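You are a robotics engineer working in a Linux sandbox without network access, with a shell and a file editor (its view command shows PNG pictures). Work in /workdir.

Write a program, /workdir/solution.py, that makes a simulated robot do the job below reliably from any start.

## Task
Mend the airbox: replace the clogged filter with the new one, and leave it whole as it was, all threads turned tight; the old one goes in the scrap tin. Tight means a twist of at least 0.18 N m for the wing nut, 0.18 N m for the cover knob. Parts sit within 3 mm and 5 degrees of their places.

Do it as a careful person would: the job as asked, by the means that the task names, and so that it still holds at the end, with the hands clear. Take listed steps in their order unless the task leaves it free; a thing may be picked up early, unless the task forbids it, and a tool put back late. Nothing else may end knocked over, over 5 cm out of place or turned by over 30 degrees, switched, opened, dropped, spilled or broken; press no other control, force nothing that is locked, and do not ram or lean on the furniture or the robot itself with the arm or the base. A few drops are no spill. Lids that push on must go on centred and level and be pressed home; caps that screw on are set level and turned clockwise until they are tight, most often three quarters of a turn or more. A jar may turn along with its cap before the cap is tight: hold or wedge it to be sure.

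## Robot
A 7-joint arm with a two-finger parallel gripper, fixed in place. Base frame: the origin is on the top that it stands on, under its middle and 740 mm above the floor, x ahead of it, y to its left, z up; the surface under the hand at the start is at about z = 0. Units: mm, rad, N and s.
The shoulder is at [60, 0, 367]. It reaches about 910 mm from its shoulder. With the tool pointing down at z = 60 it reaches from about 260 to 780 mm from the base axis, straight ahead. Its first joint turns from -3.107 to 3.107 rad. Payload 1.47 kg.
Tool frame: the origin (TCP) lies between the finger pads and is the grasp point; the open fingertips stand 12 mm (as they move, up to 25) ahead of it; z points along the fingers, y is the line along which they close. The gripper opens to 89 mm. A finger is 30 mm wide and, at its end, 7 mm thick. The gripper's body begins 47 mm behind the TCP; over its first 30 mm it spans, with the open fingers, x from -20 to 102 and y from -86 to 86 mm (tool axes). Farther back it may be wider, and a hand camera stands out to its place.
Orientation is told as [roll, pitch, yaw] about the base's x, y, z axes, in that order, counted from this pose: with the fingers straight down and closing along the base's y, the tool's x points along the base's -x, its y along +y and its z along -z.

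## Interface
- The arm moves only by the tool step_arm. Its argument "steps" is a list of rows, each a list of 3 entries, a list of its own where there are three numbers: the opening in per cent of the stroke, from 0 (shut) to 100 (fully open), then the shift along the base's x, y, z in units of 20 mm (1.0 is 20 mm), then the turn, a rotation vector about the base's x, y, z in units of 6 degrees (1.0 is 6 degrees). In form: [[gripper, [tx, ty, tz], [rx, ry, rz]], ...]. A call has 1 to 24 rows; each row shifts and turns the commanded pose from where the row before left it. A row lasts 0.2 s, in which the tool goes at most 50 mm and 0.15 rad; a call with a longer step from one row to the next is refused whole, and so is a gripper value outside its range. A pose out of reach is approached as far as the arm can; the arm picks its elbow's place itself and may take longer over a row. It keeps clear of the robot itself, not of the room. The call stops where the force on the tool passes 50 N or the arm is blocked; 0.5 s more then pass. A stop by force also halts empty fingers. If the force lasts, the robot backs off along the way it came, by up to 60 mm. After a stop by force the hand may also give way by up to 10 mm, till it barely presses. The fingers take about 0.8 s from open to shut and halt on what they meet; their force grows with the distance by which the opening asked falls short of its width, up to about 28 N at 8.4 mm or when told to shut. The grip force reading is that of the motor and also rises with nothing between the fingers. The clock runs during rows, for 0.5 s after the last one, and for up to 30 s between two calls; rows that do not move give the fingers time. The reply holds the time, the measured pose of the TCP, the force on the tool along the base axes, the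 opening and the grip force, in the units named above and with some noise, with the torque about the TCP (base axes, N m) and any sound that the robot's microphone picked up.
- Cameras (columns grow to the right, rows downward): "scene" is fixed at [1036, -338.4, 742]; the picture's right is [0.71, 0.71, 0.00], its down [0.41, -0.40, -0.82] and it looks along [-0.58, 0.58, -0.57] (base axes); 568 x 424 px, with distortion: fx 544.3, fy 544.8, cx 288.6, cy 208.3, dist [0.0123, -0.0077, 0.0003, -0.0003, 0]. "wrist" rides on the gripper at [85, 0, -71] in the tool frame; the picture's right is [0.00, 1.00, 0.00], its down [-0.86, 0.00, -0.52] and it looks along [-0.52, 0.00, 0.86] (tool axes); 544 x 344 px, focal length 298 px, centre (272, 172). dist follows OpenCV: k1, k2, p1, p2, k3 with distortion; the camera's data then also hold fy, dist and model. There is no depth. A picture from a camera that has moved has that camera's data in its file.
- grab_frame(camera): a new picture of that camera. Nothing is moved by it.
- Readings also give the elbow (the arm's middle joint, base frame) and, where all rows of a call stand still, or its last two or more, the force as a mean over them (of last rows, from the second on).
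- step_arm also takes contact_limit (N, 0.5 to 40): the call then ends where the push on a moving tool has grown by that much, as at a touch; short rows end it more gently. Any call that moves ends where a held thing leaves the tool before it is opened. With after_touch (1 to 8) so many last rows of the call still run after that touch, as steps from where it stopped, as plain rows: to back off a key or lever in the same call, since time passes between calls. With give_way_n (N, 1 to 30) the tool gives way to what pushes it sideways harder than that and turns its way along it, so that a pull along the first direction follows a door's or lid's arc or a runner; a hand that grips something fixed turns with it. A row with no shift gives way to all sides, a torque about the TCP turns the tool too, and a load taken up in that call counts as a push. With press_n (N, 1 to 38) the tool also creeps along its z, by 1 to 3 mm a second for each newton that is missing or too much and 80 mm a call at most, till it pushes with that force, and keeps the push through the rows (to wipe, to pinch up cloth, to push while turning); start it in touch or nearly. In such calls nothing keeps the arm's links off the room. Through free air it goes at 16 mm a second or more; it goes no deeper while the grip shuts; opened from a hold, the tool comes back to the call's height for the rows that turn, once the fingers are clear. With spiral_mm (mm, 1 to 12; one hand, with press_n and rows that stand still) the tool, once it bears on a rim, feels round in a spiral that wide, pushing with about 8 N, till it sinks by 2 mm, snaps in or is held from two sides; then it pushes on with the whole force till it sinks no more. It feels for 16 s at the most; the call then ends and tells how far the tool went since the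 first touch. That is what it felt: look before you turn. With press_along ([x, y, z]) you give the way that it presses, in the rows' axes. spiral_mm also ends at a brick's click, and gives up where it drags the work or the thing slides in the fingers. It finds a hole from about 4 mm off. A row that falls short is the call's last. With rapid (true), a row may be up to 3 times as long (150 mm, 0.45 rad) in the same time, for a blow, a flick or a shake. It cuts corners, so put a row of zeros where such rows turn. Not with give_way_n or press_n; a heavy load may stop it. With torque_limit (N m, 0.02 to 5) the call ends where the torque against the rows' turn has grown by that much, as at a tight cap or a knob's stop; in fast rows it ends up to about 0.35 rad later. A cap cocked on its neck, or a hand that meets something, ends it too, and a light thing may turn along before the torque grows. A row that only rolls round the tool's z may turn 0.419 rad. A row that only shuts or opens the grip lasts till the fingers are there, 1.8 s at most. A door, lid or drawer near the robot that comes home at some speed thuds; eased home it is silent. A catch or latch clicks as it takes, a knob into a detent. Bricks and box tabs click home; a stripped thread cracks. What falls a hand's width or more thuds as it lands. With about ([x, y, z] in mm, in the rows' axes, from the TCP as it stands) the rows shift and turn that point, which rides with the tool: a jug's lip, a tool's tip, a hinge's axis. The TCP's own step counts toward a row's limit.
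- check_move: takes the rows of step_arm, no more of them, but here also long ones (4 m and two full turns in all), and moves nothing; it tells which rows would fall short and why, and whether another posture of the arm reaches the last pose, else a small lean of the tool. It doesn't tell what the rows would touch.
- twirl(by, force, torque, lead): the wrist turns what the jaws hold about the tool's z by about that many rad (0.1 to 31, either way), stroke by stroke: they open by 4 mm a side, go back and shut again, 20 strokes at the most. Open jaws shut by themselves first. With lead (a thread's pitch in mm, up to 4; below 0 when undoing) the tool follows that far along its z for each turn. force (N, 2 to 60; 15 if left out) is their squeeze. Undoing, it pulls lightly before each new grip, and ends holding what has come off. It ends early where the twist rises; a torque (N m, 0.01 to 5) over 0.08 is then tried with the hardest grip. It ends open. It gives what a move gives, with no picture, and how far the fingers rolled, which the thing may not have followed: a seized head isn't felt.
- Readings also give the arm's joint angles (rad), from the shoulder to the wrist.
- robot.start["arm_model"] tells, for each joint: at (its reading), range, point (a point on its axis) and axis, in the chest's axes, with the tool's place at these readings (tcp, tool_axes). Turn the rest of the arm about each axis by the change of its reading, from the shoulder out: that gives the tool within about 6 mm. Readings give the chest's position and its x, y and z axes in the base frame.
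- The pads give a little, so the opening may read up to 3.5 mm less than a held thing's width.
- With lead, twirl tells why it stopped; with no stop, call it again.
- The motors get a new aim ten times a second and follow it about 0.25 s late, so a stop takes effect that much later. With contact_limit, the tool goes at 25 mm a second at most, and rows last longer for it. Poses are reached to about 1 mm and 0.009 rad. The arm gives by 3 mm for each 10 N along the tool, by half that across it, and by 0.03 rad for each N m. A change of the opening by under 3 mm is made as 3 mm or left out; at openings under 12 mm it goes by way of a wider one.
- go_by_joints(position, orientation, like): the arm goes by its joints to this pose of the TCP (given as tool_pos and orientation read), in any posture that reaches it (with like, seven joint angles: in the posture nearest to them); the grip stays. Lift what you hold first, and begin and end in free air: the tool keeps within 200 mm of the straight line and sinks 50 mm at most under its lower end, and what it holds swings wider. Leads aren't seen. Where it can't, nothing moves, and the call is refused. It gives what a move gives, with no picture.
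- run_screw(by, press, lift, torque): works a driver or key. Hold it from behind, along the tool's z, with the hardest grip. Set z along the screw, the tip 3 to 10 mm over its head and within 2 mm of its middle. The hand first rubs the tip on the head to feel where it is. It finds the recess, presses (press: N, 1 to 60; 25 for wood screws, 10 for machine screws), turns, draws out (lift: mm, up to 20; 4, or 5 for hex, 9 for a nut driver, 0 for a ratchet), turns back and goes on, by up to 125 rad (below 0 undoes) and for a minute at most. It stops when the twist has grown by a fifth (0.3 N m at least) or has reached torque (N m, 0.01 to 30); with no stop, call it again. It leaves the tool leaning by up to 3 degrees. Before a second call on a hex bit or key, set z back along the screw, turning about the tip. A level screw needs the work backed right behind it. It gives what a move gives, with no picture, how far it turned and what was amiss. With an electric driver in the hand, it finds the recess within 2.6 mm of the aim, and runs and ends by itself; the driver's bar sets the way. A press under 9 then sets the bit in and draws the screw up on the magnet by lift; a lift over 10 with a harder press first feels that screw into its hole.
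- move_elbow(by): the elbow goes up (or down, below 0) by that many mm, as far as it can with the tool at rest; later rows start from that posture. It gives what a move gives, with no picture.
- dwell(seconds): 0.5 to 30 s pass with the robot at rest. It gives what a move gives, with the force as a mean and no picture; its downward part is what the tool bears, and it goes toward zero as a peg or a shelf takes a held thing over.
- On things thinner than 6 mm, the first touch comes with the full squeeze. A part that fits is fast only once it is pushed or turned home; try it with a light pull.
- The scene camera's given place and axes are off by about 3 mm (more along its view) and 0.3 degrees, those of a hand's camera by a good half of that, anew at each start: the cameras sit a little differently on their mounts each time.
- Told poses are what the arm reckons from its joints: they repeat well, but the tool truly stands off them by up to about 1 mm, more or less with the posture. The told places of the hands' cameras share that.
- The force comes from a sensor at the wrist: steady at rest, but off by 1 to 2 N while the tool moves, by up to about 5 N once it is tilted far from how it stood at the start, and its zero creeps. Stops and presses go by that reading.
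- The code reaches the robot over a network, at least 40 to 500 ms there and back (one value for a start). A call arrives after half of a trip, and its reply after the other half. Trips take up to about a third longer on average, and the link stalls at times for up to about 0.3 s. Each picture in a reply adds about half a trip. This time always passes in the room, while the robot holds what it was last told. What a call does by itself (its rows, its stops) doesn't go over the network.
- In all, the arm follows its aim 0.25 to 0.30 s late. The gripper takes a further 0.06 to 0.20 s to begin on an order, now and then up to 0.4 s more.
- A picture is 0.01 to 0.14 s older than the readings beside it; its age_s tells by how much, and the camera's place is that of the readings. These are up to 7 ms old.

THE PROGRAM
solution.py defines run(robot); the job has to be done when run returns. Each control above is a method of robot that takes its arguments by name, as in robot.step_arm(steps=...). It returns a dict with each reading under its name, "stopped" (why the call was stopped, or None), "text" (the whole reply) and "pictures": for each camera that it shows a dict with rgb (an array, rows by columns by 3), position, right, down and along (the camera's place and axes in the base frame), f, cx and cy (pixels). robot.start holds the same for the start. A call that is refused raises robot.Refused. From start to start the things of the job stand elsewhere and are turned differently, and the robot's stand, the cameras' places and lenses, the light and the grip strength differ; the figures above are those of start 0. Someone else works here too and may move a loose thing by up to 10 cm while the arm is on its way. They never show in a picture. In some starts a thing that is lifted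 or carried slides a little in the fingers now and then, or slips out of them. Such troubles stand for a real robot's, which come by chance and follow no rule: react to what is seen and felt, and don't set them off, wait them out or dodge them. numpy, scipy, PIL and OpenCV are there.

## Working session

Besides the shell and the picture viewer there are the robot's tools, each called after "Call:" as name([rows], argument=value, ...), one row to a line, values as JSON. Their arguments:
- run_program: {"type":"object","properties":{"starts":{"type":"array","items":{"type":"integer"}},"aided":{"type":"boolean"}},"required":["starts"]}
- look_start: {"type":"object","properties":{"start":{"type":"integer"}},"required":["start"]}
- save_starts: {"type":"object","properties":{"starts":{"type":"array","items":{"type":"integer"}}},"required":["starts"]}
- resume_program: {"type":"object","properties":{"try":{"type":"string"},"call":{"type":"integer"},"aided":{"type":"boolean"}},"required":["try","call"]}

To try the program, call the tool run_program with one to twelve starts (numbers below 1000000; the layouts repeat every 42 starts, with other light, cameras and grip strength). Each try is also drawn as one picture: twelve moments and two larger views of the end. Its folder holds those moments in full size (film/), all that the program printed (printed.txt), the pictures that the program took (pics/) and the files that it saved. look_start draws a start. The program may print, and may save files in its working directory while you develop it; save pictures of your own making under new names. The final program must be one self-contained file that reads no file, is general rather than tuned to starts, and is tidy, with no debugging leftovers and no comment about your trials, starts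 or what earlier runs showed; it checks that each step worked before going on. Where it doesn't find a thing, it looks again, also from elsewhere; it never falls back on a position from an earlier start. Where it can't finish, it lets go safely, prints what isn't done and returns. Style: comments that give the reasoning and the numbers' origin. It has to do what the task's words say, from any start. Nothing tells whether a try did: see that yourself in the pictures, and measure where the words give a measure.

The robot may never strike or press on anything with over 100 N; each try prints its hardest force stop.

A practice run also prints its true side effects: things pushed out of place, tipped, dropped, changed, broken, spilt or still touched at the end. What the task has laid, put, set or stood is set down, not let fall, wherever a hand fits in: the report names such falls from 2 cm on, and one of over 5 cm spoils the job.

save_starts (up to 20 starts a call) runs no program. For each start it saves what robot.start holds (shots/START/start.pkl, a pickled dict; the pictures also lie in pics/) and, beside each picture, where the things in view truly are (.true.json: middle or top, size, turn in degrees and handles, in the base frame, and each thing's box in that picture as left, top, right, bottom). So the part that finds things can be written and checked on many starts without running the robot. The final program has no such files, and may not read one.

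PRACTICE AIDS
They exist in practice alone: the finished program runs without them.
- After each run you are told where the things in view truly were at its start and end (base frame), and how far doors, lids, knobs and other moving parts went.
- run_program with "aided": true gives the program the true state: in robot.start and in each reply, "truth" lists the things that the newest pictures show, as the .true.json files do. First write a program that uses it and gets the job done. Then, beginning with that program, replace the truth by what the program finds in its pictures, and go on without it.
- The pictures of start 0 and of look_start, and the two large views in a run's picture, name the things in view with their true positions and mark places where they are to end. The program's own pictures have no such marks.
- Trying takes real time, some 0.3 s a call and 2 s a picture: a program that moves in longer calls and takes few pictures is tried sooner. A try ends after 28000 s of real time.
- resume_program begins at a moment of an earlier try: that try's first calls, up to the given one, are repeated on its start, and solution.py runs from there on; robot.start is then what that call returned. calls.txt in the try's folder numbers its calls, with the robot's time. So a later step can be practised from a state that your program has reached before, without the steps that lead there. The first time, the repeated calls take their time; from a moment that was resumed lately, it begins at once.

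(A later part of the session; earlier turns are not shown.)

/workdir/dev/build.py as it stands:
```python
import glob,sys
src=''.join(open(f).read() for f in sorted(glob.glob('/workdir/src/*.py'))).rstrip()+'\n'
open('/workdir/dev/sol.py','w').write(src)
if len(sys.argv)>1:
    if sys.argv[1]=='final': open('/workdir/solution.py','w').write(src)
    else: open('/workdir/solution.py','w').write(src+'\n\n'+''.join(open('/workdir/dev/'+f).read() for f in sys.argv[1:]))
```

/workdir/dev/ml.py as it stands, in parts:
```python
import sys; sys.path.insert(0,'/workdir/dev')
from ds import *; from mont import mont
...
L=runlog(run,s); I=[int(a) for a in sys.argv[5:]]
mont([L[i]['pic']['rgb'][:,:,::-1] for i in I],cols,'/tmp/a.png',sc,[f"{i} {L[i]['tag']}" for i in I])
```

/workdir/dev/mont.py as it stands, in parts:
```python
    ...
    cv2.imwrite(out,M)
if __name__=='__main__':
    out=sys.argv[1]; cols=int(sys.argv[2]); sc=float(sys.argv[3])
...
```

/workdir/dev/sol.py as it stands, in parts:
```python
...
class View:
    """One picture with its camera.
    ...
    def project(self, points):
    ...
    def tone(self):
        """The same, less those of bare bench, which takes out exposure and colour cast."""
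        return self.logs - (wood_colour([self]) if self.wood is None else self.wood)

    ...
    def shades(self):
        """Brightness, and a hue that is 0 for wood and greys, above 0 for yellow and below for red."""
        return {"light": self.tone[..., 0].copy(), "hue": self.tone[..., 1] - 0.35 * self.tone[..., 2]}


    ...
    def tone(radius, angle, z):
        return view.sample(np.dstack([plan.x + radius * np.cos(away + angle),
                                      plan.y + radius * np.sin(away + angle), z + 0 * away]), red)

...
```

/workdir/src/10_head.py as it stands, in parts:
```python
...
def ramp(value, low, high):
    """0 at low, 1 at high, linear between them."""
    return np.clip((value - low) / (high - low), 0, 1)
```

Call:
run_program(starts=[0,3,4,5,8,9,10,13], aided=true)

```text
start 0: the program ran to its end; ended at 958 s after 690 calls; force stops 0; side effects: none; picture: runs/031_start0/film.png
truly, at the start (base frame, mm): new filter middle [274.0, 178.0, 23.0], turned -163.0 degrees; airbox cover middle [480.0, 240.0, 117.0], turned 0.0 degrees; cover knob middle [480.0, 240.0, 178.0], turned 0.0 degrees; air scrap top [676.0, 208.0, 4.0], turned -16.0 degrees
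truly, at the end (base frame, mm): new filter middle [274.0, 178.0, 23.0], turned -163.0 degrees; filter lid middle [480.0, 240.0, 117.0], turned 0.0 degrees; stud seal middle [647.0, 25.0, 7.0], turned 165.0 degrees; airbox cover middle [300.0, 340.0, 51.0], turned 30.0 degrees; wing nut middle [659.0, -61.0, 10.0], turned -141.0 degrees; cover knob middle [530.0, -31.0, 10.0], turned 168.0 degrees; clogged filter middle [480.0, 240.0, 89.0], turned 0.0 degrees; air scrap top [676.0, 208.0, 4.0], turned -16.0 degrees; scrap tin middle [676.0, 208.0, 14.0], turned -16.0 degrees
cover knob lay:0 drop:180 flip:90 drop:0
Trying again with the cover: it slipped out of the fingers. #248
seal lay:90 up:0 drop:0 drop:90 drop:90
wing nut lay:90 up:0 it slipped out of the fingers

start 3: the program ran to its end; ended at 996 s after 705 calls; force stops 0; side effects: none; picture: runs/031_start3/film.png
truly, at the start (base frame, mm): new filter middle [325.0, 261.0, 23.0], turned -137.0 degrees; airbox cover middle [480.0, 290.0, 117.0], turned 0.0 degrees; cover knob middle [480.0, 290.0, 178.0], turned 0.0 degrees; air scrap top [715.0, 303.0, 4.0], turned -8.0 degrees
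truly, at the end (base frame, mm): filter lid middle [480.0, 290.0, 117.0], turned 0.0 degrees; stud seal middle [641.0, 88.0, 7.0], turned 179.0 degrees; airbox cover middle [299.0, 420.0, 51.0], turned 15.0 degrees; wing nut middle [596.0, 31.0, 9.0], turned -153.0 degrees; cover knob middle [519.0, 45.0, 10.0], turned -96.0 degrees; rocker arm middle [780.0, 98.0, 7.0], turned -12.0 degrees; scrap tin middle [715.0, 303.0, 14.0], turned -8.0 degrees
cover knob lay:0 drop:0 drop:0 drop:0
seal drop lost
seal lay:90 up:90 drop:0
wing nut lay:90 up:0 drop:0 drop:90 drop:90

start 4: the program ran to its end; ended at 849 s after 601 calls; force stops 0; side effects: none; picture: runs/031_start4/film.png
truly, at the start (base frame, mm): new filter middle [250.0, 249.0, 23.0], turned 149.0 degrees; airbox cover middle [430.0, 240.0, 117.0], turned 0.0 degrees; cover knob middle [430.0, 240.0, 178.0], turned 0.0 degrees; air scrap top [637.0, 239.0, 4.0], turned -22.0 degrees
truly, at the end (base frame, mm): new filter middle [250.0, 249.0, 23.0], turned 149.0 degrees; filter lid middle [430.0, 240.0, 117.0], turned 0.0 degrees; stud seal middle [495.0, 82.0, 7.0], turned 150.0 degrees; airbox cover middle [361.0, 50.0, 51.0], turned 0.0 degrees; wing nut middle [628.0, -2.0, 10.0], turned 56.0 degrees; cover knob middle [570.0, -7.0, 10.0], turned 129.0 degrees; clogged filter middle [430.0, 240.0, 89.0], turned 0.0 degrees; air scrap top [637.0, 239.0, 4.0], turned -22.0 degrees; rocker arm middle [730.0, 48.0, 7.0], turned -12.0 degrees; scrap tin middle [637.0, 239.0, 14.0], turned -22.0 degrees
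cover knob lay:0 drop:180 flip:90 drop:0
seal lay:90 up:0 drop:0 drop:90 drop:90
wing nut it slipped out of the fingers

start 5: the program ran to its end; ended at 247 s after 164 calls; force stops 0; side effects: none; picture: runs/031_start5/film.png
truly, at the start (base frame, mm): new filter middle [275.0, 377.0, 23.0], turned -6.0 degrees; airbox cover middle [430.0, 290.0, 117.0], turned 0.0 degrees; cover knob middle [430.0, 290.0, 178.0], turned 0.0 degrees; air scrap top [530.0, 159.0, 4.0], turned 16.0 degrees; scrap tin middle [530.0, 159.0, 14.0], turned 16.0 degrees
truly, at the end (base frame, mm): new filter middle [275.0, 377.0, 23.0], turned -6.0 degrees; airbox cover middle [430.0, 290.0, 117.0], turned 0.0 degrees; cover knob middle [663.0, 333.0, 10.0], turned 101.0 degrees; air scrap top [530.0, 159.0, 4.0], turned 16.0 degrees; leaflet middle [587.0, 568.0, 133.0], turned 3.0 degrees; scrap tin middle [530.0, 159.0, 14.0], turned 16.0 degrees; rocker arm middle [730.0, 98.0, 7.0], turned -12.0 degrees
CRASH Trouble('the arm cannot reach a pose that it needs') ['move'] # 164

start 8: the program ran to its end; ended at 1030 s after 749 calls; force stops 0; side effects: none; picture: runs/031_start8/film.png
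truly, at the start (base frame, mm): new filter middle [306.0, 186.0, 23.0], turned 4.0 degrees; airbox cover middle [480.0, 240.0, 117.0], turned 0.0 degrees; cover knob middle [480.0, 240.0, 178.0], turned 0.0 degrees; air scrap top [653.0, 231.0, 4.0], turned -9.0 degrees
truly, at the end (base frame, mm): new filter middle [306.0, 186.0, 23.0], turned 4.0 degrees; filter lid middle [480.0, 240.0, 117.0], turned 0.0 degrees; stud seal middle [619.0, 2.0, 6.0], turned -165.0 degrees; airbox cover middle [430.0, 61.0, 51.0], turned 0.0 degrees; wing nut middle [593.0, -85.0, 8.0], turned -60.0 degrees; cover knob middle [491.0, -52.0, 17.0], turned 133.0 degrees; clogged filter middle [480.0, 240.0, 89.0], turned 0.0 degrees; air scrap top [653.0, 231.0, 4.0], turned -9.0 degrees; rocker arm middle [780.0, 48.0, 7.0], turned -12.0 degrees; scrap tin middle [653.0, 231.0, 14.0], turned -9.0 degrees
cover knob lay:0 drop:0 drop:180 flip:90
seal lay:90 up:0 drop:0 drop:90 drop:0
wing nut lay:0 drop:0 drop:90 drop:133

start 9: the program ran to its end; ended at 1000 s after 781 calls; force stops 0; side effects: none; picture: runs/031_start9/film.png
truly, at the start (base frame, mm): new filter middle [262.0, 260.0, 23.0], turned -122.0 degrees; airbox cover middle [430.0, 290.0, 117.0], turned 0.0 degrees; cover knob middle [430.0, 290.0, 178.0], turned 0.0 degrees; air scrap top [664.0, 269.0, 4.0], turned -37.0 degrees
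truly, at the end (base frame, mm): new filter middle [262.0, 260.0, 23.0], turned -122.0 degrees; filter lid middle [430.0, 290.0, 117.0], turned 0.0 degrees; stud seal middle [625.0, 32.0, 7.0], turned 3.0 degrees; airbox cover middle [311.0, 90.0, 51.0], turned 0.0 degrees; wing nut middle [459.0, -5.0, 8.0], turned -64.0 degrees; cover knob middle [539.0, 46.0, 10.0], turned 134.0 degrees; clogged filter middle [430.0, 290.0, 89.0], turned 0.0 degrees; air scrap top [664.0, 269.0, 4.0], turned -37.0 degrees; rocker arm middle [730.0, 98.0, 7.0], turned -12.0 degrees; scrap tin middle [664.0, 269.0, 14.0], turned -37.0 degrees
cover knob lay:0 drop:180 flip:90 drop:0
seal lay:90 up:90 drop:0 drop:90 drop:90
wing nut lay:90 up:0 drop:90 drop:90 drop:133

start 10: the program ran to its end; ended at 1180 s after 784 calls; force stops 0; side effects: none; picture: runs/031_start10/film.png
truly, at the start (base frame, mm): new filter middle [28.0, 355.0, 23.0], turned -115.0 degrees; airbox cover middle [99.0, 509.0, 117.0], turned 45.0 degrees; cover knob middle [99.0, 509.0, 178.0], turned 45.0 degrees; air scrap top [277.0, 637.0, 4.0], turned 44.0 degrees; leaflet middle [44.0, 808.0, 133.0], turned 47.0 degrees
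truly, at the end (base frame, mm): new filter middle [28.0, 355.0, 23.0], turned -115.0 degrees; filter lid middle [99.0, 509.0, 117.0], turned 45.0 degrees; stud seal middle [446.0, 422.0, 6.0], turned 35.0 degrees; airbox cover middle [211.0, 360.0, 51.0], turned 45.0 degrees; wing nut middle [419.0, 456.0, 9.0], turned -143.0 degrees; cover knob middle [322.0, 411.0, 10.0], turned -167.0 degrees; clogged filter middle [99.0, 509.0, 89.0], turned 45.0 degrees; air scrap top [277.0, 637.0, 4.0], turned 44.0 degrees; rocker arm middle [447.0, 585.0, 7.0], turned 33.0 degrees; scrap tin middle [277.0, 637.0, 14.0], turned 44.0 degrees
cover knob lay:0 drop:180 flip:0 drop:180
seal lay:90 up:0 drop:0 drop:90 drop:0
wing nut lay:90 up:0 drop:0 drop:0 drop:90

start 13: the program ran to its end; ended at 1069 s after 740 calls; force stops 0; side effects: none; picture: runs/031_start13/film.png
truly, at the start (base frame, mm): new filter middle [269.0, 189.0, 23.0], turned 109.0 degrees; airbox cover middle [430.0, 290.0, 117.0], turned 0.0 degrees; cover knob middle [430.0, 290.0, 178.0], turned 0.0 degrees; air scrap top [617.0, 279.0, 4.0], turned 6.0 degrees; leaflet middle [502.0, 523.0, 133.0], turned -9.0 degrees; scrap tin middle [617.0, 279.0, 14.0], turned 6.0 degrees
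truly, at the end (base frame, mm): 
cover knob lay:0 drop:0 drop:180 flip:90
seal lay:90 up:0 drop:0 drop:90 drop:90
wing nut missed lost
wing nut lay:0 drop:0 drop:90
```

```bash
cd /workdir && cat dev/lg.py && grep -n "CASE\|DROP\|PRINT" runs/031_start*/log.txt | cut -c1-170 | head -120; tail -12 runs/031_start5/log.txt | cut -c1-400
```

```text
import sys,re
# lg.py run start a b : compact log of calls a..b  (-q joints, -o orientation, -s skip calls)
run,s,a,b=sys.argv[1:5]; on=False
for l in open(f'/workdir/runs/{int(run):03d}_start{s}/log.txt').read().split('\n'):
    m=re.match(r'\s+#(\d+)',l)
    if m:
        on=int(a)<=int(m[1])<=int(b)
        if '-s' in sys.argv: continue
    if not on or not re.match(r'\s*(#|>|PIC|=|PRINT|DROP)',l): continue
    if '-q' not in sys.argv: l=re.sub(r' q:\[[^]]*\]','',l)
    l=re.sub(r' (posit|orien|like)=\[[^]]*\],?|(orient|like)=\[[^]]*\],?','',l); l=re.sub(r'positi=\[[^]]*\],?','',l)
    if '-t' not in sys.argv: l=re.sub(r' T:\[[^,]*,[^,]*,([^]]*)\]',r' T\1',l)
    l=re.sub(r' mF:\[[^]]*\]| g:[\d.]+','',l) if '-t' not in sys.argv else l
    l=l.replace('-0.0,','0,').replace('[0.0,','[0,').replace(',0.0,',',0,').replace(',-0.0]',',0]').replace(',0.0]',',0]').replace(' step','').replace(' d[0,0,0]','').replace(' r[0,0,0]','')
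    l=re.sub(r'o:\[[^,]*,[^,]*,([^]]*)\]',r'o:\1',l) if '-o' not in sys.argv else l
    print(l.strip()[:300])
runs/031_start0/log.txt:157:CASE cover knob lay [476.0, -64.0, 10.0] 0 -72.0 moved 33
runs/031_start0/log.txt:195:CASE cover knob drop [437.0, 8.0, 10.0] 180 -174.0 moved 79
runs/031_start0/log.txt:238:CASE cover knob flip [487.0, -49.0, 17.0] 90 135.0 moved 15
runs/031_start0/log.txt:275:CASE cover knob drop [530.0, -31.0, 10.0] 0 168.0 moved 32
runs/031_start0/log.txt:285:PRINT Trying again with the cover: it slipped out of the fingers.
runs/031_start0/log.txt:288:DROP cover hand [480.0, 240.0, 221.0] fall 104 r 0 -> [480.0, 239.0, 117.0] tilt 0 moved 1 #252
runs/031_start0/log.txt:391:CASE seal lay [636.0, -52.0, 7.0] 90 -15.0 moved 12
runs/031_start0/log.txt:438:CASE seal up [638.0, -47.0, 6.0] 0 87.0 moved 7
runs/031_start0/log.txt:476:CASE seal drop [639.0, -40.0, 6.0] 0 96.0 moved 1
runs/031_start0/log.txt:518:CASE seal drop [638.0, 28.0, 7.0] 90 175.0 moved 68
runs/031_start0/log.txt:559:CASE seal drop [647.0, 25.0, 7.0] 90 165.0 moved 66
runs/031_start0/log.txt:717:CASE wing nut lay [660.0, -45.0, 9.0] 90 -16.0 moved 5
runs/031_start0/log.txt:755:CASE wing nut up [659.0, -63.0, 10.0] 0 -91.0 moved 18
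runs/031_start10/log.txt:161:CASE cover knob lay [359.0, 336.0, 10.0] 0 -46.0 moved 33
runs/031_start10/log.txt:198:CASE cover knob drop [312.0, 414.0, 10.0] 180 136.0 moved 66
runs/031_start10/log.txt:240:CASE cover knob flip [367.0, 385.0, 10.0] 0 -106.0 moved 17
runs/031_start10/log.txt:277:CASE cover knob drop [322.0, 411.0, 10.0] 180 -167.0 moved 57
runs/031_start10/log.txt:383:CASE seal lay [446.0, 419.0, 7.0] 90 -142.0 moved 12
runs/031_start10/log.txt:430:CASE seal up [442.0, 426.0, 6.0] 0 105.0 moved 3
runs/031_start10/log.txt:469:CASE seal drop [438.0, 431.0, 6.0] 0 107.0 moved 3
runs/031_start10/log.txt:507:CASE seal drop [435.0, 442.0, 7.0] 90 31.0 moved 14
runs/031_start10/log.txt:545:CASE seal drop [446.0, 422.0, 6.0] 0 35.0 moved 9
runs/031_start10/log.txt:701:CASE wing nut lay [422.0, 465.0, 9.0] 90 -146.0 moved 4
runs/031_start10/log.txt:748:CASE wing nut up [423.0, 471.0, 10.0] 0 18.0 moved 3
runs/031_start10/log.txt:787:CASE wing nut drop [405.0, 488.0, 10.0] 0 -44.0 moved 24
runs/031_start10/log.txt:825:CASE wing nut drop [423.0, 450.0, 10.0] 0 -54.0 moved 19
runs/031_start10/log.txt:864:CASE wing nut drop [419.0, 456.0, 9.0] 90 -143.0 moved 13
runs/031_start13/log.txt:169:CASE cover knob lay [527.0, 9.0, 10.0] 0 -89.0 moved 31
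runs/031_start13/log.txt:208:CASE cover knob drop [428.0, 49.0, 10.0] 0 145.0 moved 123
runs/031_start13/log.txt:243:CASE cover knob drop [551.0, -34.0, 10.0] 180 -102.0 moved 65
runs/031_start13/log.txt:289:CASE cover knob flip [536.0, 23.0, 17.0] 90 -44.0 moved 15
runs/031_start13/log.txt:395:CASE seal lay [609.0, 58.0, 7.0] 90 -18.0 moved 13
runs/031_start13/log.txt:444:CASE seal up [608.0, 64.0, 6.0] 0 91.0 moved 7
runs/031_start13/log.txt:484:CASE seal drop [610.0, 72.0, 6.0] 0 93.0 moved 1
runs/031_start13/log.txt:521:CASE seal drop [585.0, 38.0, 7.0] 90 -94.0 moved 41
runs/031_start13/log.txt:562:CASE seal drop [640.0, 85.0, 7.0] 90 -93.0 moved 34
runs/031_start13/log.txt:719:CASE wing nut lay [654.0, -14.0, 10.0] 0 -21.0 moved 25
runs/031_start13/log.txt:758:CASE wing nut drop [644.0, 27.0, 10.0] 0 -82.0 moved 17
runs/031_start13/log.txt:798:CASE wing nut drop [664.0, 6.0, 9.0] 90 -142.0 moved 15
runs/031_start3/log.txt:160:CASE cover knob lay [494.0, 5.0, 10.0] 0 -81.0 moved 35
runs/031_start3/log.txt:197:CASE cover knob drop [513.0, 43.0, 10.0] 0 -72.0 moved 15
runs/031_start3/log.txt:234:CASE cover knob drop [509.0, 11.0, 10.0] 0 178.0 moved 21
runs/031_start3/log.txt:271:CASE cover knob drop [519.0, 45.0, 10.0] 0 -96.0 moved 15
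runs/031_start3/log.txt:373:CASE seal lay [637.0, -23.0, 7.0] 90 169.0 moved 13
runs/031_start3/log.txt:411:CASE seal up [612.0, 21.0, 7.0] 90 -168.0 moved 51
runs/031_start3/log.txt:452:CASE seal drop [524.0, 2.0, 6.0] 0 -166.0 moved 116
runs/031_start3/log.txt:622:CASE wing nut lay [638.0, -17.0, 9.0] 90 -172.0 moved 7
runs/031_start3/log.txt:658:CASE wing nut up [633.0, -35.0, 10.0] 0 -105.0 moved 19
runs/031_start3/log.txt:697:CASE wing nut drop [639.0, 3.0, 10.0] 0 -128.0 moved 13
runs/031_start3/log.txt:736:CASE wing nut drop [664.0, -1.0, 9.0] 90 -66.0 moved 26
runs/031_start3/log.txt:776:CASE wing nut drop [596.0, 31.0, 9.0] 90 -153.0 moved 60
runs/031_start4/log.txt:162:CASE cover knob lay [505.0, -44.0, 10.0] 0 -70.0 moved 35
runs/031_start4/log.txt:200:CASE cover knob drop [481.0, 32.0, 10.0] 180 146.0 moved 71
runs/031_start4/log.txt:242:CASE cover knob flip [515.0, -25.0, 17.0] 90 134.0 moved 16
runs/031_start4/log.txt:279:CASE cover knob drop [570.0, -7.0, 10.0] 0 129.0 moved 42
runs/031_start4/log.txt:378:CASE seal lay [521.0, 51.0, 7.0] 90 138.0 moved 13
runs/031_start4/log.txt:423:CASE seal up [526.0, 57.0, 6.0] 0 30.0 moved 5
runs/031_start4/log.txt:463:CASE seal drop [615.0, 110.0, 6.0] 0 -11.0 moved 98
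runs/031_start4/log.txt:507:CASE seal drop [596.0, 16.0, 7.0] 90 -131.0 moved 80
runs/031_start4/log.txt:548:CASE seal drop [495.0, 82.0, 7.0] 90 150.0 moved 41
runs/031_start5/log.txt:164:CASE cover knob lay [622.0, 421.0, 10.0] 0 152.0 moved 30
runs/031_start8/log.txt:161:CASE cover knob lay [477.0, -65.0, 10.0] 0 -73.0 moved 35
runs/031_start8/log.txt:198:CASE cover knob drop [501.0, -28.0, 10.0] 0 49.0 moved 11
runs/031_start8/log.txt:238:CASE cover knob drop [574.0, -67.0, 10.0] 180 19.0 moved 78
runs/031_start8/log.txt:281:CASE cover knob flip [491.0, -52.0, 17.0] 90 133.0 moved 16
runs/031_start8/log.txt:384:CASE seal lay [617.0, -52.0, 7.0] 90 170.0 moved 13
runs/031_start8/log.txt:431:CASE seal up [620.0, -46.0, 6.0] 0 60.0 moved 7
runs/031_start8/log.txt:469:CASE seal drop [619.0, -37.0, 6.0] 0 60.0 moved 3
runs/031_start8/log.txt:507:CASE seal drop [633.0, -45.0, 7.0] 90 171.0 moved 14
runs/031_start8/log.txt:546:CASE seal drop [619.0, 2.0, 6.0] 0 -165.0 moved 41
runs/031_start8/log.txt:702:CASE wing nut lay [638.0, -86.0, 10.0] 0 2.0 moved 27
runs/031_start8/log.txt:742:CASE wing nut drop [640.0, -58.0, 10.0] 0 0.0 moved 2
runs/031_start8/log.txt:785:CASE wing nut drop [648.0, -23.0, 9.0] 90 -10.0 moved 37
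runs/031_start8/log.txt:825:CASE wing nut drop [593.0, -85.0, 8.0] 133 -60.0 moved 54
runs/031_start9/log.txt:159:CASE cover knob lay [492.0, 0.0, 10.0] 0 -73.0 moved 35
runs/031_start9/log.txt:196:CASE cover knob drop [475.0, 84.0, 10.0] 180 149.0 moved 63
runs/031_start9/log.txt:238:CASE cover knob flip [502.0, 18.0, 17.0] 90 150.0 moved 15
runs/031_start9/log.txt:275:CASE cover knob drop [538.0, 44.0, 10.0] 0 133.0 moved 31
runs/031_start9/log.txt:379:CASE seal lay [626.0, -23.0, 7.0] 90 169.0 moved 14
runs/031_start9/log.txt:425:CASE seal up [630.0, -7.0, 7.0] 90 -15.0 moved 2
runs/031_start9/log.txt:464:CASE seal drop [615.0, -32.0, 6.0] 0 9.0 moved 27
runs/031_start9/log.txt:502:CASE seal drop [622.0, -15.0, 7.0] 90 -14.0 moved 10
runs/031_start9/log.txt:543:CASE seal drop [625.0, 32.0, 7.0] 90 3.0 moved 41
runs/031_start9/log.txt:702:CASE wing nut lay [503.0, -14.0, 9.0] 90 153.0 moved 8
runs/031_start9/log.txt:744:CASE wing nut up [513.0, -4.0, 10.0] 0 -105.0 moved 6
runs/031_start9/log.txt:783:CASE wing nut drop [539.0, 1.0, 9.0] 90 -47.0 moved 31
runs/031_start9/log.txt:822:CASE wing nut drop [514.0, 12.0, 9.0] 90 34.0 moved 22
runs/031_start9/log.txt:861:CASE wing nut drop [459.0, -5.0, 8.0] 133 -64.0 moved 51

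Traceback (most recent call last):
  File "solution.py", line 1302, in run
    try: _run(robot)
         ~~~~^^^^^^^
  File "solution.py", line 1352, in _run
    OUT.append(str(e)[:40]); arm.held=None; arm.open_to(60); arm.move(arm.pose.at_height(TRAVEL_Z))
                                                             ~~~~~~~~^^^^^^^^^^^^^^^^^^^^^^^^^^^^^^
  File "solution.py", line 227, in move
    raise Trouble("the arm cannot reach a pose that it needs")
<run_path>.Trouble: the arm cannot reach a pose that it needs
```

```bash
cd /workdir && python3 dev/lg.py 31 5 150 165 -q -o | cut -c1-260; echo; python3 dev/lg.py 31 0 660 690 | cut -c1-200 | tail -22; echo; python3 dev/lg.py 31 4 585 601 | cut -c1-200
```

```text
#150 232 n2 g0 d[0.5,1.1,-34.6] r[-0.11,-0.03,0]  p:[627.7,391.1,114.4] o:[-0.002,0.367,1.829] F:[0.2,0.5,-1.1] T-0.01 w:33.1 q:[0.761,1.398,-0.208,0.428,-0.126,1.484,2.04] out of reach,approached as far as the arm can:row 1 (row 1:the arm is stretched; short 
#151 233 n2 g0  p:[627.6,391.0,114.0] o:[-0.002,0.367,1.829] T-0.01 w:33.1 q:[0.761,1.4,-0.208,0.426,-0.126,1.484,2.04]
#152 234 n2 g0 d[1.6,1.0,-32.0] r[-0.1,-0.03,0]  p:[626.5,390.3,110.7] o:[-0.003,0.38,1.829] F:[0.1,0.5,-0.8] T-0.01 w:33.1 q:[0.757,1.449,-0.211,0.347,-0.133,1.518,2.044] out of reach,approached as far as the arm can:row 1 (row 1:the arm is stretched; short b
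#153 235 n2 g0  p:[626.4,390.3,109.9] o:[-0.003,0.382,1.829] T0.0 w:33.1 q:[0.757,1.445,-0.213,0.353,-0.133,1.515,2.044]
#154 236 n1 g0 d[2.8,1.7,-27.9] r[-0.09,-0.02,0]  p:[626.1,390.1,108.0] o:[-0.003,0.382,1.829] F:[-0.1,0.2,-0.7] T0.0 w:33.1 q:[0.754,1.468,-0.211,0.318,-0.133,1.529,2.044] out of reach,approached as far as the arm can:row 1 (row 1:the arm is stretched; short 
#155 238 n2 g0  p:[626.0,389.9,107.8] o:[-0.002,0.382,1.829] T-0.01 w:33.1 q:[0.754,1.468,-0.211,0.318,-0.133,1.529,2.044]
#156 239 n1 g67  p:[626.0,389.9,107.9] o:[-0.002,0.384,1.838] T0.0 w:60.0 q:[0.75,1.487,-0.211,0.281,-0.134,1.543,2.033]
#157 240 n3 g67 d[0,0,132.2]  p:[624.8,388.7,196.2] o:[-0.007,0.384,1.834] F:[-0.2,0.5,-0.2] T0.01 w:60.0 q:[0.771,1.283,-0.218,0.415,-0.143,1.607,2.004] out of reach,approached as far as the arm can:row 3 (row 3:the arm is stretched; short by 44.0 mm and 0.0 
#158 241 n2 g67  p:[624.7,388.7,195.8] o:[-0.005,0.386,1.834] T0.01 w:60.0 q:[0.771,1.283,-0.218,0.415,-0.143,1.609,2.004]
#159 242 n1 g67 d[1.3,1.2,44.2] r[0,0.01,-0.01]  p:[623.9,387.9,205.6] o:[-0.007,0.384,1.834] F:[0,0.3,-0.4] T-0.01 w:60.0 q:[0.766,1.3,-0.218,0.353,-0.141,1.651,1.995] out of reach,approached as far as the arm can:row 1 (row 1:the arm is stretched; short by 3
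#160 243 n2 g67  p:[623.6,387.9,206.2] o:[-0.007,0.384,1.834] T-0.01 w:60.0 q:[0.766,1.299,-0.218,0.354,-0.141,1.651,1.995]
#161 244 n1 g67 d[2.4,2.0,33.8] r[0,0.01,-0.01]  p:[622.7,387.3,217.9] o:[-0.009,0.384,1.834] F:[-0.1,0.6,0.1] T0.01 w:60.0 q:[0.768,1.286,-0.229,0.346,-0.134,1.669,1.988] out of reach,approached as far as the arm can:row 1 (row 1:the arm is stretched; short b
#162 245 n2 g67  p:[622.5,387.5,216.9] o:[-0.007,0.384,1.834] T0.0 w:60.0 q:[0.77,1.279,-0.229,0.36,-0.134,1.663,1.988]
#163 246 n1 g67 d[3.5,2.4,23.1] r[0,0.01,-0.01]  p:[622.3,387.2,221.0] o:[-0.009,0.384,1.834] F:[-0.2,0.4,-0.4] T0.01 w:60.0 q:[0.773,1.262,-0.232,0.382,-0.133,1.658,1.988] out of reach,approached as far as the arm can:row 1 (row 1:the arm is stretched; short 
#164 247 n2 g67  p:[622.4,387.3,221.2] o:[-0.009,0.384,1.834] T0.0 w:60.0 q:[0.773,1.262,-0.23,0.382,-0.133,1.658,1.988]

#667 931 n6 g100 r[0,0,-2.0]  p:[656.0,-60.9,239.6] o:3.037 F:[0.4,0.4,0] T0.02 w:88.3
#668 932 n1 g100 d[0.2,-0.1,0]  p:[656.2,-61.0,240.0] o:3.042 F:[0.3,0.1,0] T0.02 w:88.3
#669 933 n1 g100  p:[656.2,-61.0,239.9] o:3.042 T0.02 w:88.3
#670 934 n1 g100 d[0.1,0.1,0]  p:[656.7,-60.1,239.7] o:3.042 F:[0.2,0.3,-0.1] T0.02 w:88.3
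#671 935 n1 g100  p:[656.7,-60.1,239.6] o:3.042 T0.02 w:88.3
PIC 62 cycle/note/look_closely new filter:[274, 178, 23]y-163t0 filter lid:[480, 240, 117]y0t0 stud seal:[647, 25, 7]y165t90 airbox cover:[300, 340, 51]y30t0 wing nut:[659, -63, 10]y-91t0 cover knob:[
#673 937 n6 g100 r[0,0,-2.0]  p:[656.7,-61.0,239.8] o:1.038 F:[0.2,0,-0.1] T0.01 w:88.3
#674 938 go_b   p:[656.5,-61.0,239.8] o:1.04 F:[0.2,0,0] T0.01 w:88.3
#675 939 n1 g100 d[-0.1,0.2,0.2]  p:[656.4,-61.1,239.6] o:1.04 F:[0.2,0.1,0] T0.01 w:88.3
#676 940 n1 g100  p:[656.4,-61.1,239.6] o:1.04 T0.01 w:88.3
#677 941 n1 g100 d[0,0.1,0.1]  p:[656.5,-61.1,239.6] o:1.04 F:[0.3,0.1,0.1] T0.01 w:88.3
#678 942 n1 g100  p:[656.5,-61.1,239.6] o:1.04 T0.01 w:88.3
PIC 63 cycle/note/look_closely new filter:[274, 178, 23]y-163t0 filter lid:[480, 240, 117]y0t0 stud seal:[647, 25, 7]y165t90 airbox cover:[300, 340, 51]y30t0 wing nut:[659, -63, 10]y-91t0 cover knob:[
#680 945 n10 g100 r[0,0,3.68]  p:[656.6,-61.1,240.3] o:-1.564 F:[0.3,0,-0.1] T0.01 w:88.3
#681 946 go_b   p:[656.4,-61.1,240.3] o:-1.565 F:[0.1,0.2,-0.2] T0.01 w:88.3
#682 947 n1 g100 d[2.6,-1.9,-0.3] r[0,0,-0.01]  p:[659.2,-62.9,239.5] o:-1.565 F:[0.1,0.1,0] T0.01 w:88.3
#683 948 n1 g67  p:[659.2,-62.9,239.5] o:-1.565 T0.01 w:59.5
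#684 950 n4 g67 d[-0.1,0,-179.8]  p:[659.4,-62.8,59.9] o:-1.574 F:[0.3,0.3,-0.5] T0.01 w:59.5
#685 952 n7 g67 d[0,0,-35.0] contac=4 p:[659.5,-63.4,24.9] o:-1.574 F:[0.2,0,-0.1] T0.02 w:59.5
#686 953 n1 g0  p:[659.5,-63.4,25.1] o:-1.569 T0.01 w:16.7
#687 957 n1 g67  p:[659.1,-63.3,200.6] o:-1.569 T0.01 w:60.1
#688 958 n1 g67 d[0,0,39.3]  p:[658.8,-63.7,239.4] o:-1.567 F:[0.1,0.2,-0.5] T0.02 w:60.1

#585 826 n18 g0 d[0,0,-26.0] contac=3 p:[580.4,50.2,26.7] o:-1.834 F:[0,-0.7,0] T0.02 w:16.8 stopped in row 9:TOUCH
#586 828 n1 g60  p:[580.4,50.2,26.7] o:-1.834 T0.02 w:52.8
#587 829 n2 g60 d[0,0,35.0]  p:[579.2,50.5,61.2] o:-1.834 F:[0.2,-0.7,-0.6] T0.02 w:52.8
#588 831 n4 g60 d[0,0,178.4]  p:[580.0,49.7,239.3] o:-1.834 F:[0.3,-0.7,-0.2] T0.01 w:52.8
#589 832 n1 g60 d[0.2,0.2,0.2]  p:[579.9,49.8,239.4] o:-1.834 F:[0.1,-0.7,-0.4] T0.0 w:52.8
#590 834 n1 g100  p:[580.2,50.6,239.3] o:-1.834 T0.02 w:88.8
#591 835 n1 g100  p:[580.3,50.6,239.3] o:-1.834 T0.02 w:88.8
PIC 53 <module>/cycle/truth/look_at new filter:[250, 249, 23]y149t0 stud seal:[495, 82, 7]y150t90 airbox cover:[361, 50, 51]y0t0 wing nut:[580, 49, 10]y56t0 cover knob:[570, -7, 10]y129t0
#593 836 n4 g100 r[0,0,1.24]  p:[579.9,49.9,239.3] o:-0.594 F:[0.3,-0.8,-0.1] T0.0 w:88.8
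#594 837 n1 g100 d[0.1,0.2,0.2]  p:[579.9,49.9,239.2] o:-0.595 F:[0.3,-0.8,-0.1] T0.0 w:88.8
#595 839 n1 g67  p:[580.3,50.8,240.0] o:-0.595 T0.01 w:59.6
#596 840 n4 g67 d[0.1,0.2,-179.8]  p:[580.4,51.0,60.5] o:-0.595 F:[0.1,-0.8,-0.2] T0.02 w:59.6
#597 842 n7 g67 d[0,0,-32.1] contac=4 p:[580.5,50.6,28.0] o:-0.595 F:[0.3,-0.7,-0.1] T0.02 w:59.6
#598 844 n1 g0  p:[580.6,50.6,27.9] o:-0.595 T0.02 w:0.0
#599 848 n1 g67  p:[580.2,50.5,225.3] o:-0.595 T0.0 w:60.0
#600 849 n1 g67 d[0,0,14.7]  p:[579.8,50.6,240.3] o:-0.595 F:[0,-0.6,-0.5] T0.01 w:60.0
```

```bash
cd /workdir && cat dev/ds.py dev/mont.py dev/ml.py && cat > dev/cases.py <<'EOF'
import pickle,glob,sys,collections
sys.path.insert(0,'/workdir/dev')
from sol import *
def load(pat='/workdir/runs/031_start*/log.pkl'):
    C=collections.OrderedDict()
    for f in sorted(glob.glob(pat)):
        for e in pickle.load(open(f,'rb')):
            if 'case' in e and e['cam']=='wrist':
                name,n,what,az,t=e['case']
                v=View(e['pic'],e['mount'],(e['tcp'],e['axes'],e['width']),e['wood']); v.tag=e['tag']
                C.setdefault((f.split('/')[-2],n),dict(name=name,what=what,az=az,t=t,views=[],axis=e['axis']))['views'].append(v)
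    return C
if __name__=='__main__':
    C=load(); name=sys.argv[1]; rows=[]
    for k,c in C.items():
        if c['name']!=name: continue
        t=c['t']
        if len(sys.argv)>2 and not eval(sys.argv[2]): continue
        row=[]
        for v in c['views'][-4:]:
            u,w=v.project(np.array(t['centre'],float)); d=np.linalg.norm(v.origin-t['centre']); h=32*298/d
            M=np.array([[2*h/110,0,u-h],[0,2*h/110,w-h]])
            im=cv2.warpAffine(np.uint8(v.rgb),M,(110,110),flags=cv2.WARP_INVERSE_MAP|cv2.INTER_CUBIC); row.append(im)
        while len(row)<4: row.append(row[0]*0)
        im=np.hstack(row); cv2.putText(im,f"{k[0][9:]}/{k[1]} t{t['tilt']} y{t['yaw']:.0f}",(2,10),0,.35,(255,255,255)); rows.append(im)
    while len(rows)%3: rows.append(rows[0]*0)
    cv2.imwrite('/tmp/a.png',np.vstack([np.hstack(rows[i:i+3]) for i in range(0,len(rows),3)])[...,::-1])
EOF
python3 dev/build.py >/dev/null; python3 dev/cases.py "wing nut"
```

```text
import json,cv2,numpy as np,pickle,glob,os
def load(png):
    d=json.load(open(png[:-4]+'.json')); d={k:(np.array(v) if isinstance(v,list) else v) for k,v in d.items()}
    d['rgb']=cv2.imread(png)[:,:,::-1].copy(); return d
def shot(i): return pickle.load(open(f'/workdir/shots/{i}/start.pkl','rb'))
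def truth(i):
    t={}
    for c in ('scene','wrist'):
        for x in json.load(open(f'/workdir/shots/{i}/pics/000_{c}.true.json'))['things']: t[x['name']]=x
    return t
def runlog(run,s): return pickle.load(open(f'/workdir/runs/{run:03d}_start{s}/log.pkl','rb'))
import cv2, sys, numpy as np
def mont(ims, cols, out, scale=1.0, labels=None):
    h=max(i.shape[0] for i in ims); w=max(i.shape[1] for i in ims)
    rows=(len(ims)+cols-1)//cols
    M=np.zeros((rows*h,cols*w,3),np.uint8)
    for k,i in enumerate(ims):
        r,c=divmod(k,cols)
        i=i.copy()
        if i.ndim==2: i=cv2.cvtColor(i,cv2.COLOR_GRAY2BGR)
        if labels: cv2.putText(i,str(labels[k]),(4,18),0,0.6,(0,255,0),2)
        M[r*h:r*h+i.shape[0],c*w:c*w+i.shape[1]]=i
    if scale!=1: M=cv2.resize(M,None,fx=scale,fy=scale,interpolation=cv2.INTER_AREA if scale<1 else cv2.INTER_CUBIC)
    cv2.imwrite(out,M)
if __name__=='__main__':
    out=sys.argv[1]; cols=int(sys.argv[2]); sc=float(sys.argv[3])
    fs=sys.argv[4:]
    mont([cv2.imread(f) for f in fs],cols,out,sc,[f.split('/')[-1][:-4] for f in fs])
import sys; sys.path.insert(0,'/workdir/dev')
from ds import *; from mont import mont
# ml.py run start cols scale idx...
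run,s,cols,sc=int(sys.argv[1]),int(sys.argv[2]),int(sys.argv[3]),float(sys.argv[4])
L=runlog(run,s); I=[int(a) for a in sys.argv[5:]]
mont([L[i]['pic']['rgb'][:,:,::-1] for i in I],cols,'/tmp/a.png',sc,[f"{i} {L[i]['tag']}" for i in I])
```

View /tmp/a.png

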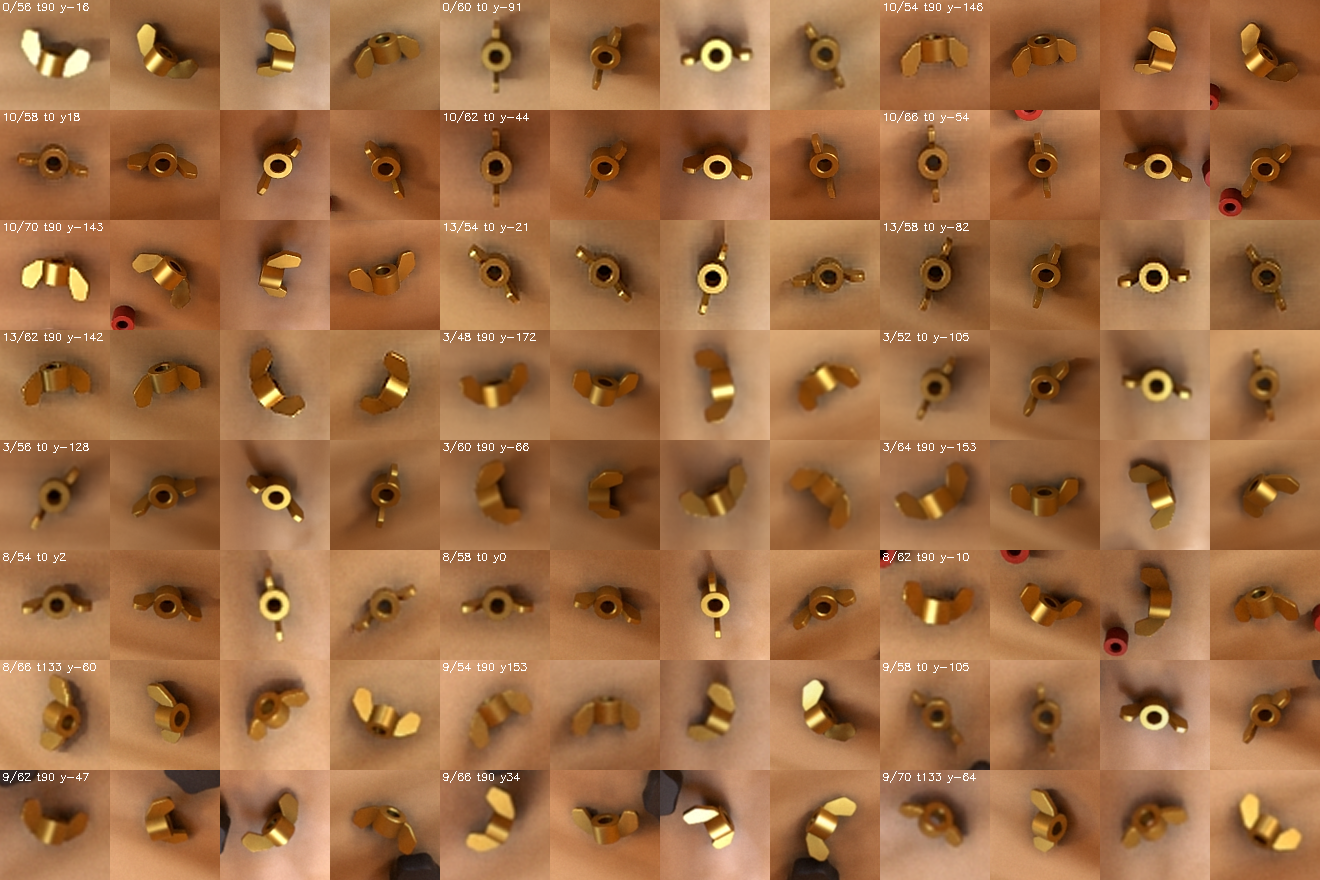

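```bash
cd /workdir && python3 dev/cases.py "cover knob" "t['tilt']>0 or c['what']=='lay'"; cp /tmp/a.png /tmp/k.png; python3 dev/cases.py "seal" "k[0][9:] in ('0','3','9','13')"; python3 - <<'EOF'
import cv2,numpy as np
cv2.imwrite('/tmp/a.png',np.vstack([cv2.imread('/tmp/k.png'),cv2.imread('/tmp/a.png')]))
EOF
```

```text
(no output)
```

View /tmp/a.png

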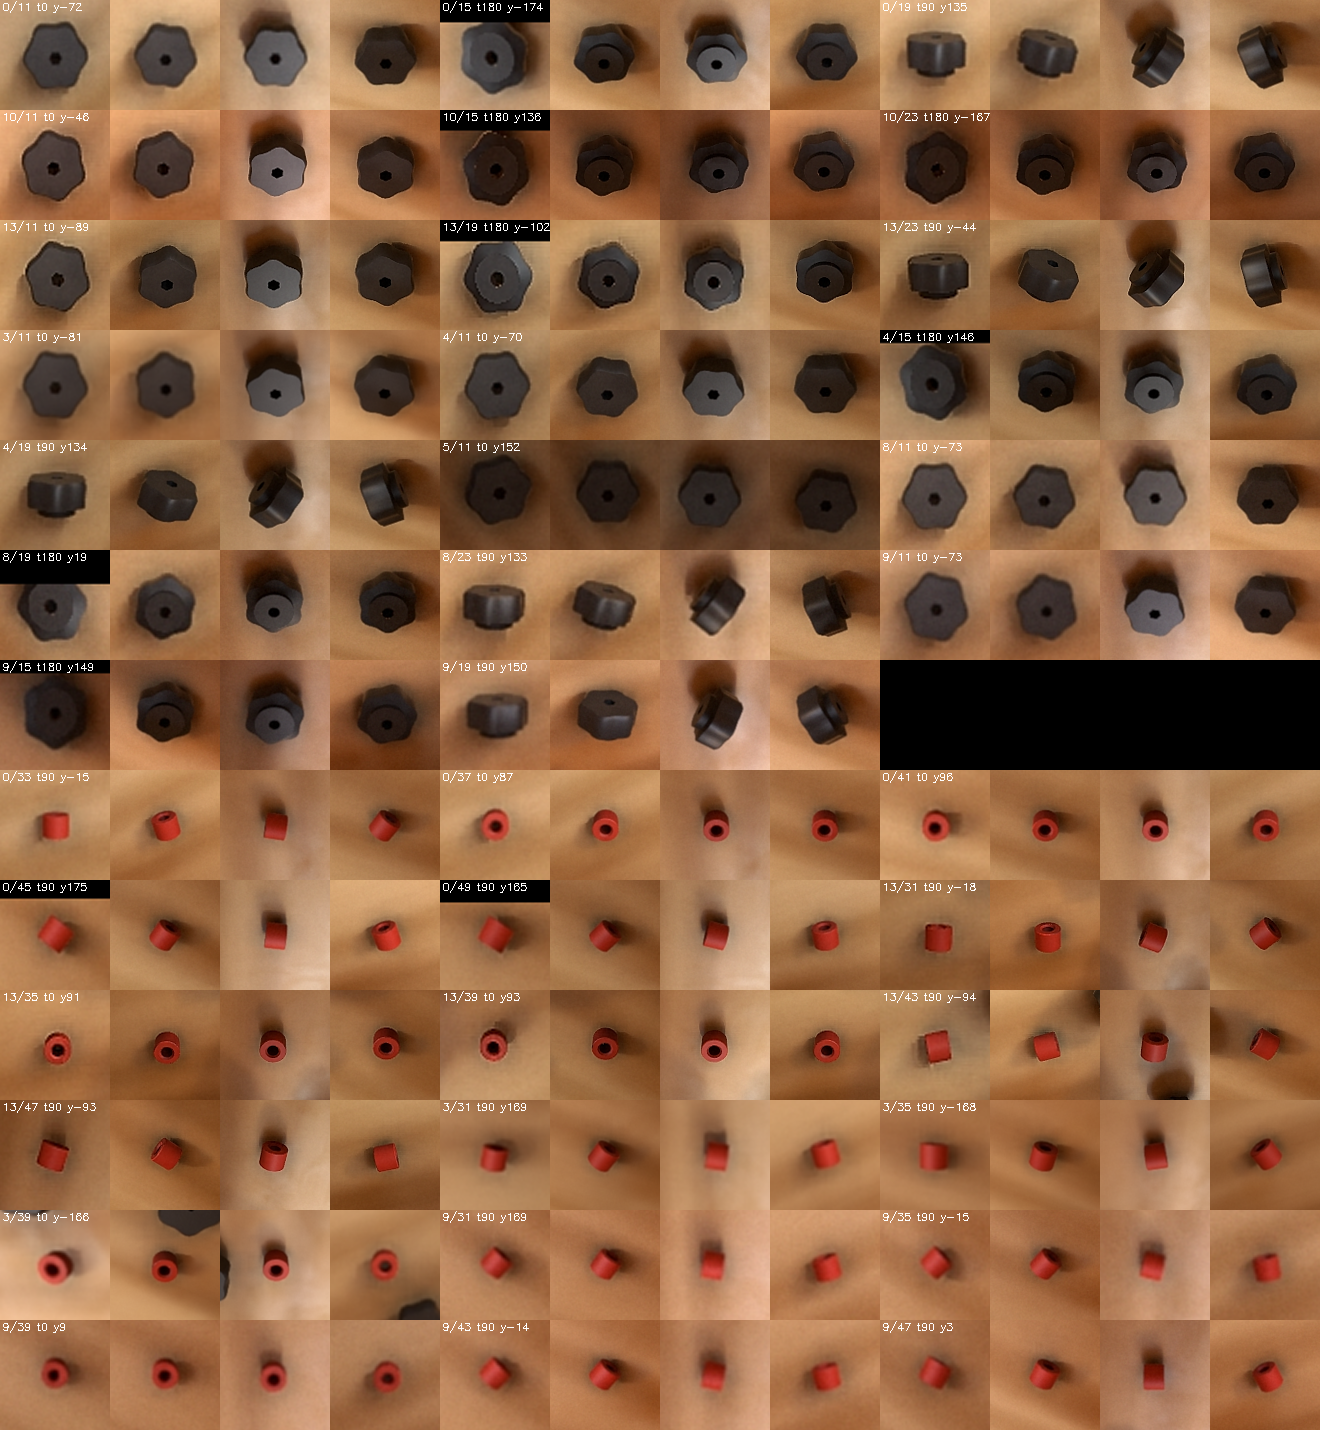

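```bash
cd /workdir && cat > dev/t_mask.py <<'EOF'
from cases import *
C=load(); rows=[]
def crop(v,t,img):
    u,w=v.project(np.array(t['centre'],float)); d=np.linalg.norm(v.origin-t['centre']); h=40*298/d
    M=np.array([[2*h/80,0,u-h],[0,2*h/80,w-h]])
    return cv2.warpAffine(img,M,(80,80),flags=cv2.WARP_INVERSE_MAP|cv2.INTER_LINEAR)
def g(x): return cv2.cvtColor(np.uint8(255*x),cv2.COLOR_GRAY2RGB)
for name,fs in (('cover knob',[lambda v:ramp(v.tone[...,2],0.1,0.5),lambda v:ramp(v.tone[...,2]-0.5*v.tone[...,0],0.5,0.9),lambda v:ramp(v.tone[...,2],0.1,0.4)*ramp(v.tone[...,0],-0.2,-0.5)]),
   ('wing nut',[lambda v:ramp(v.shades['hue'],0.03,0.15),lambda v:ramp(v.tone[...,1]-.45*v.tone[...,2],0.04,0.16),lambda v:ramp(v.tone[...,1]-.55*v.tone[...,2],0.04,0.2)])):
    seen=set()
    for k,c in C.items():
        if c['name']!=name or k[0] in seen or (c['t']['tilt']==0 and k[0][9:]!='5'): continue
        seen.add(k[0])
        rows.append(np.hstack([crop(v,c['t'],im) for v in c['views'][-4:] for im in [np.uint8(v.rgb)]+[g(f(v)) for f in fs]]))
cv2.imwrite('/tmp/a.png',np.vstack(rows)[...,::-1])
EOF
cd dev && python3 t_mask.py
```

```text
(no output)
```

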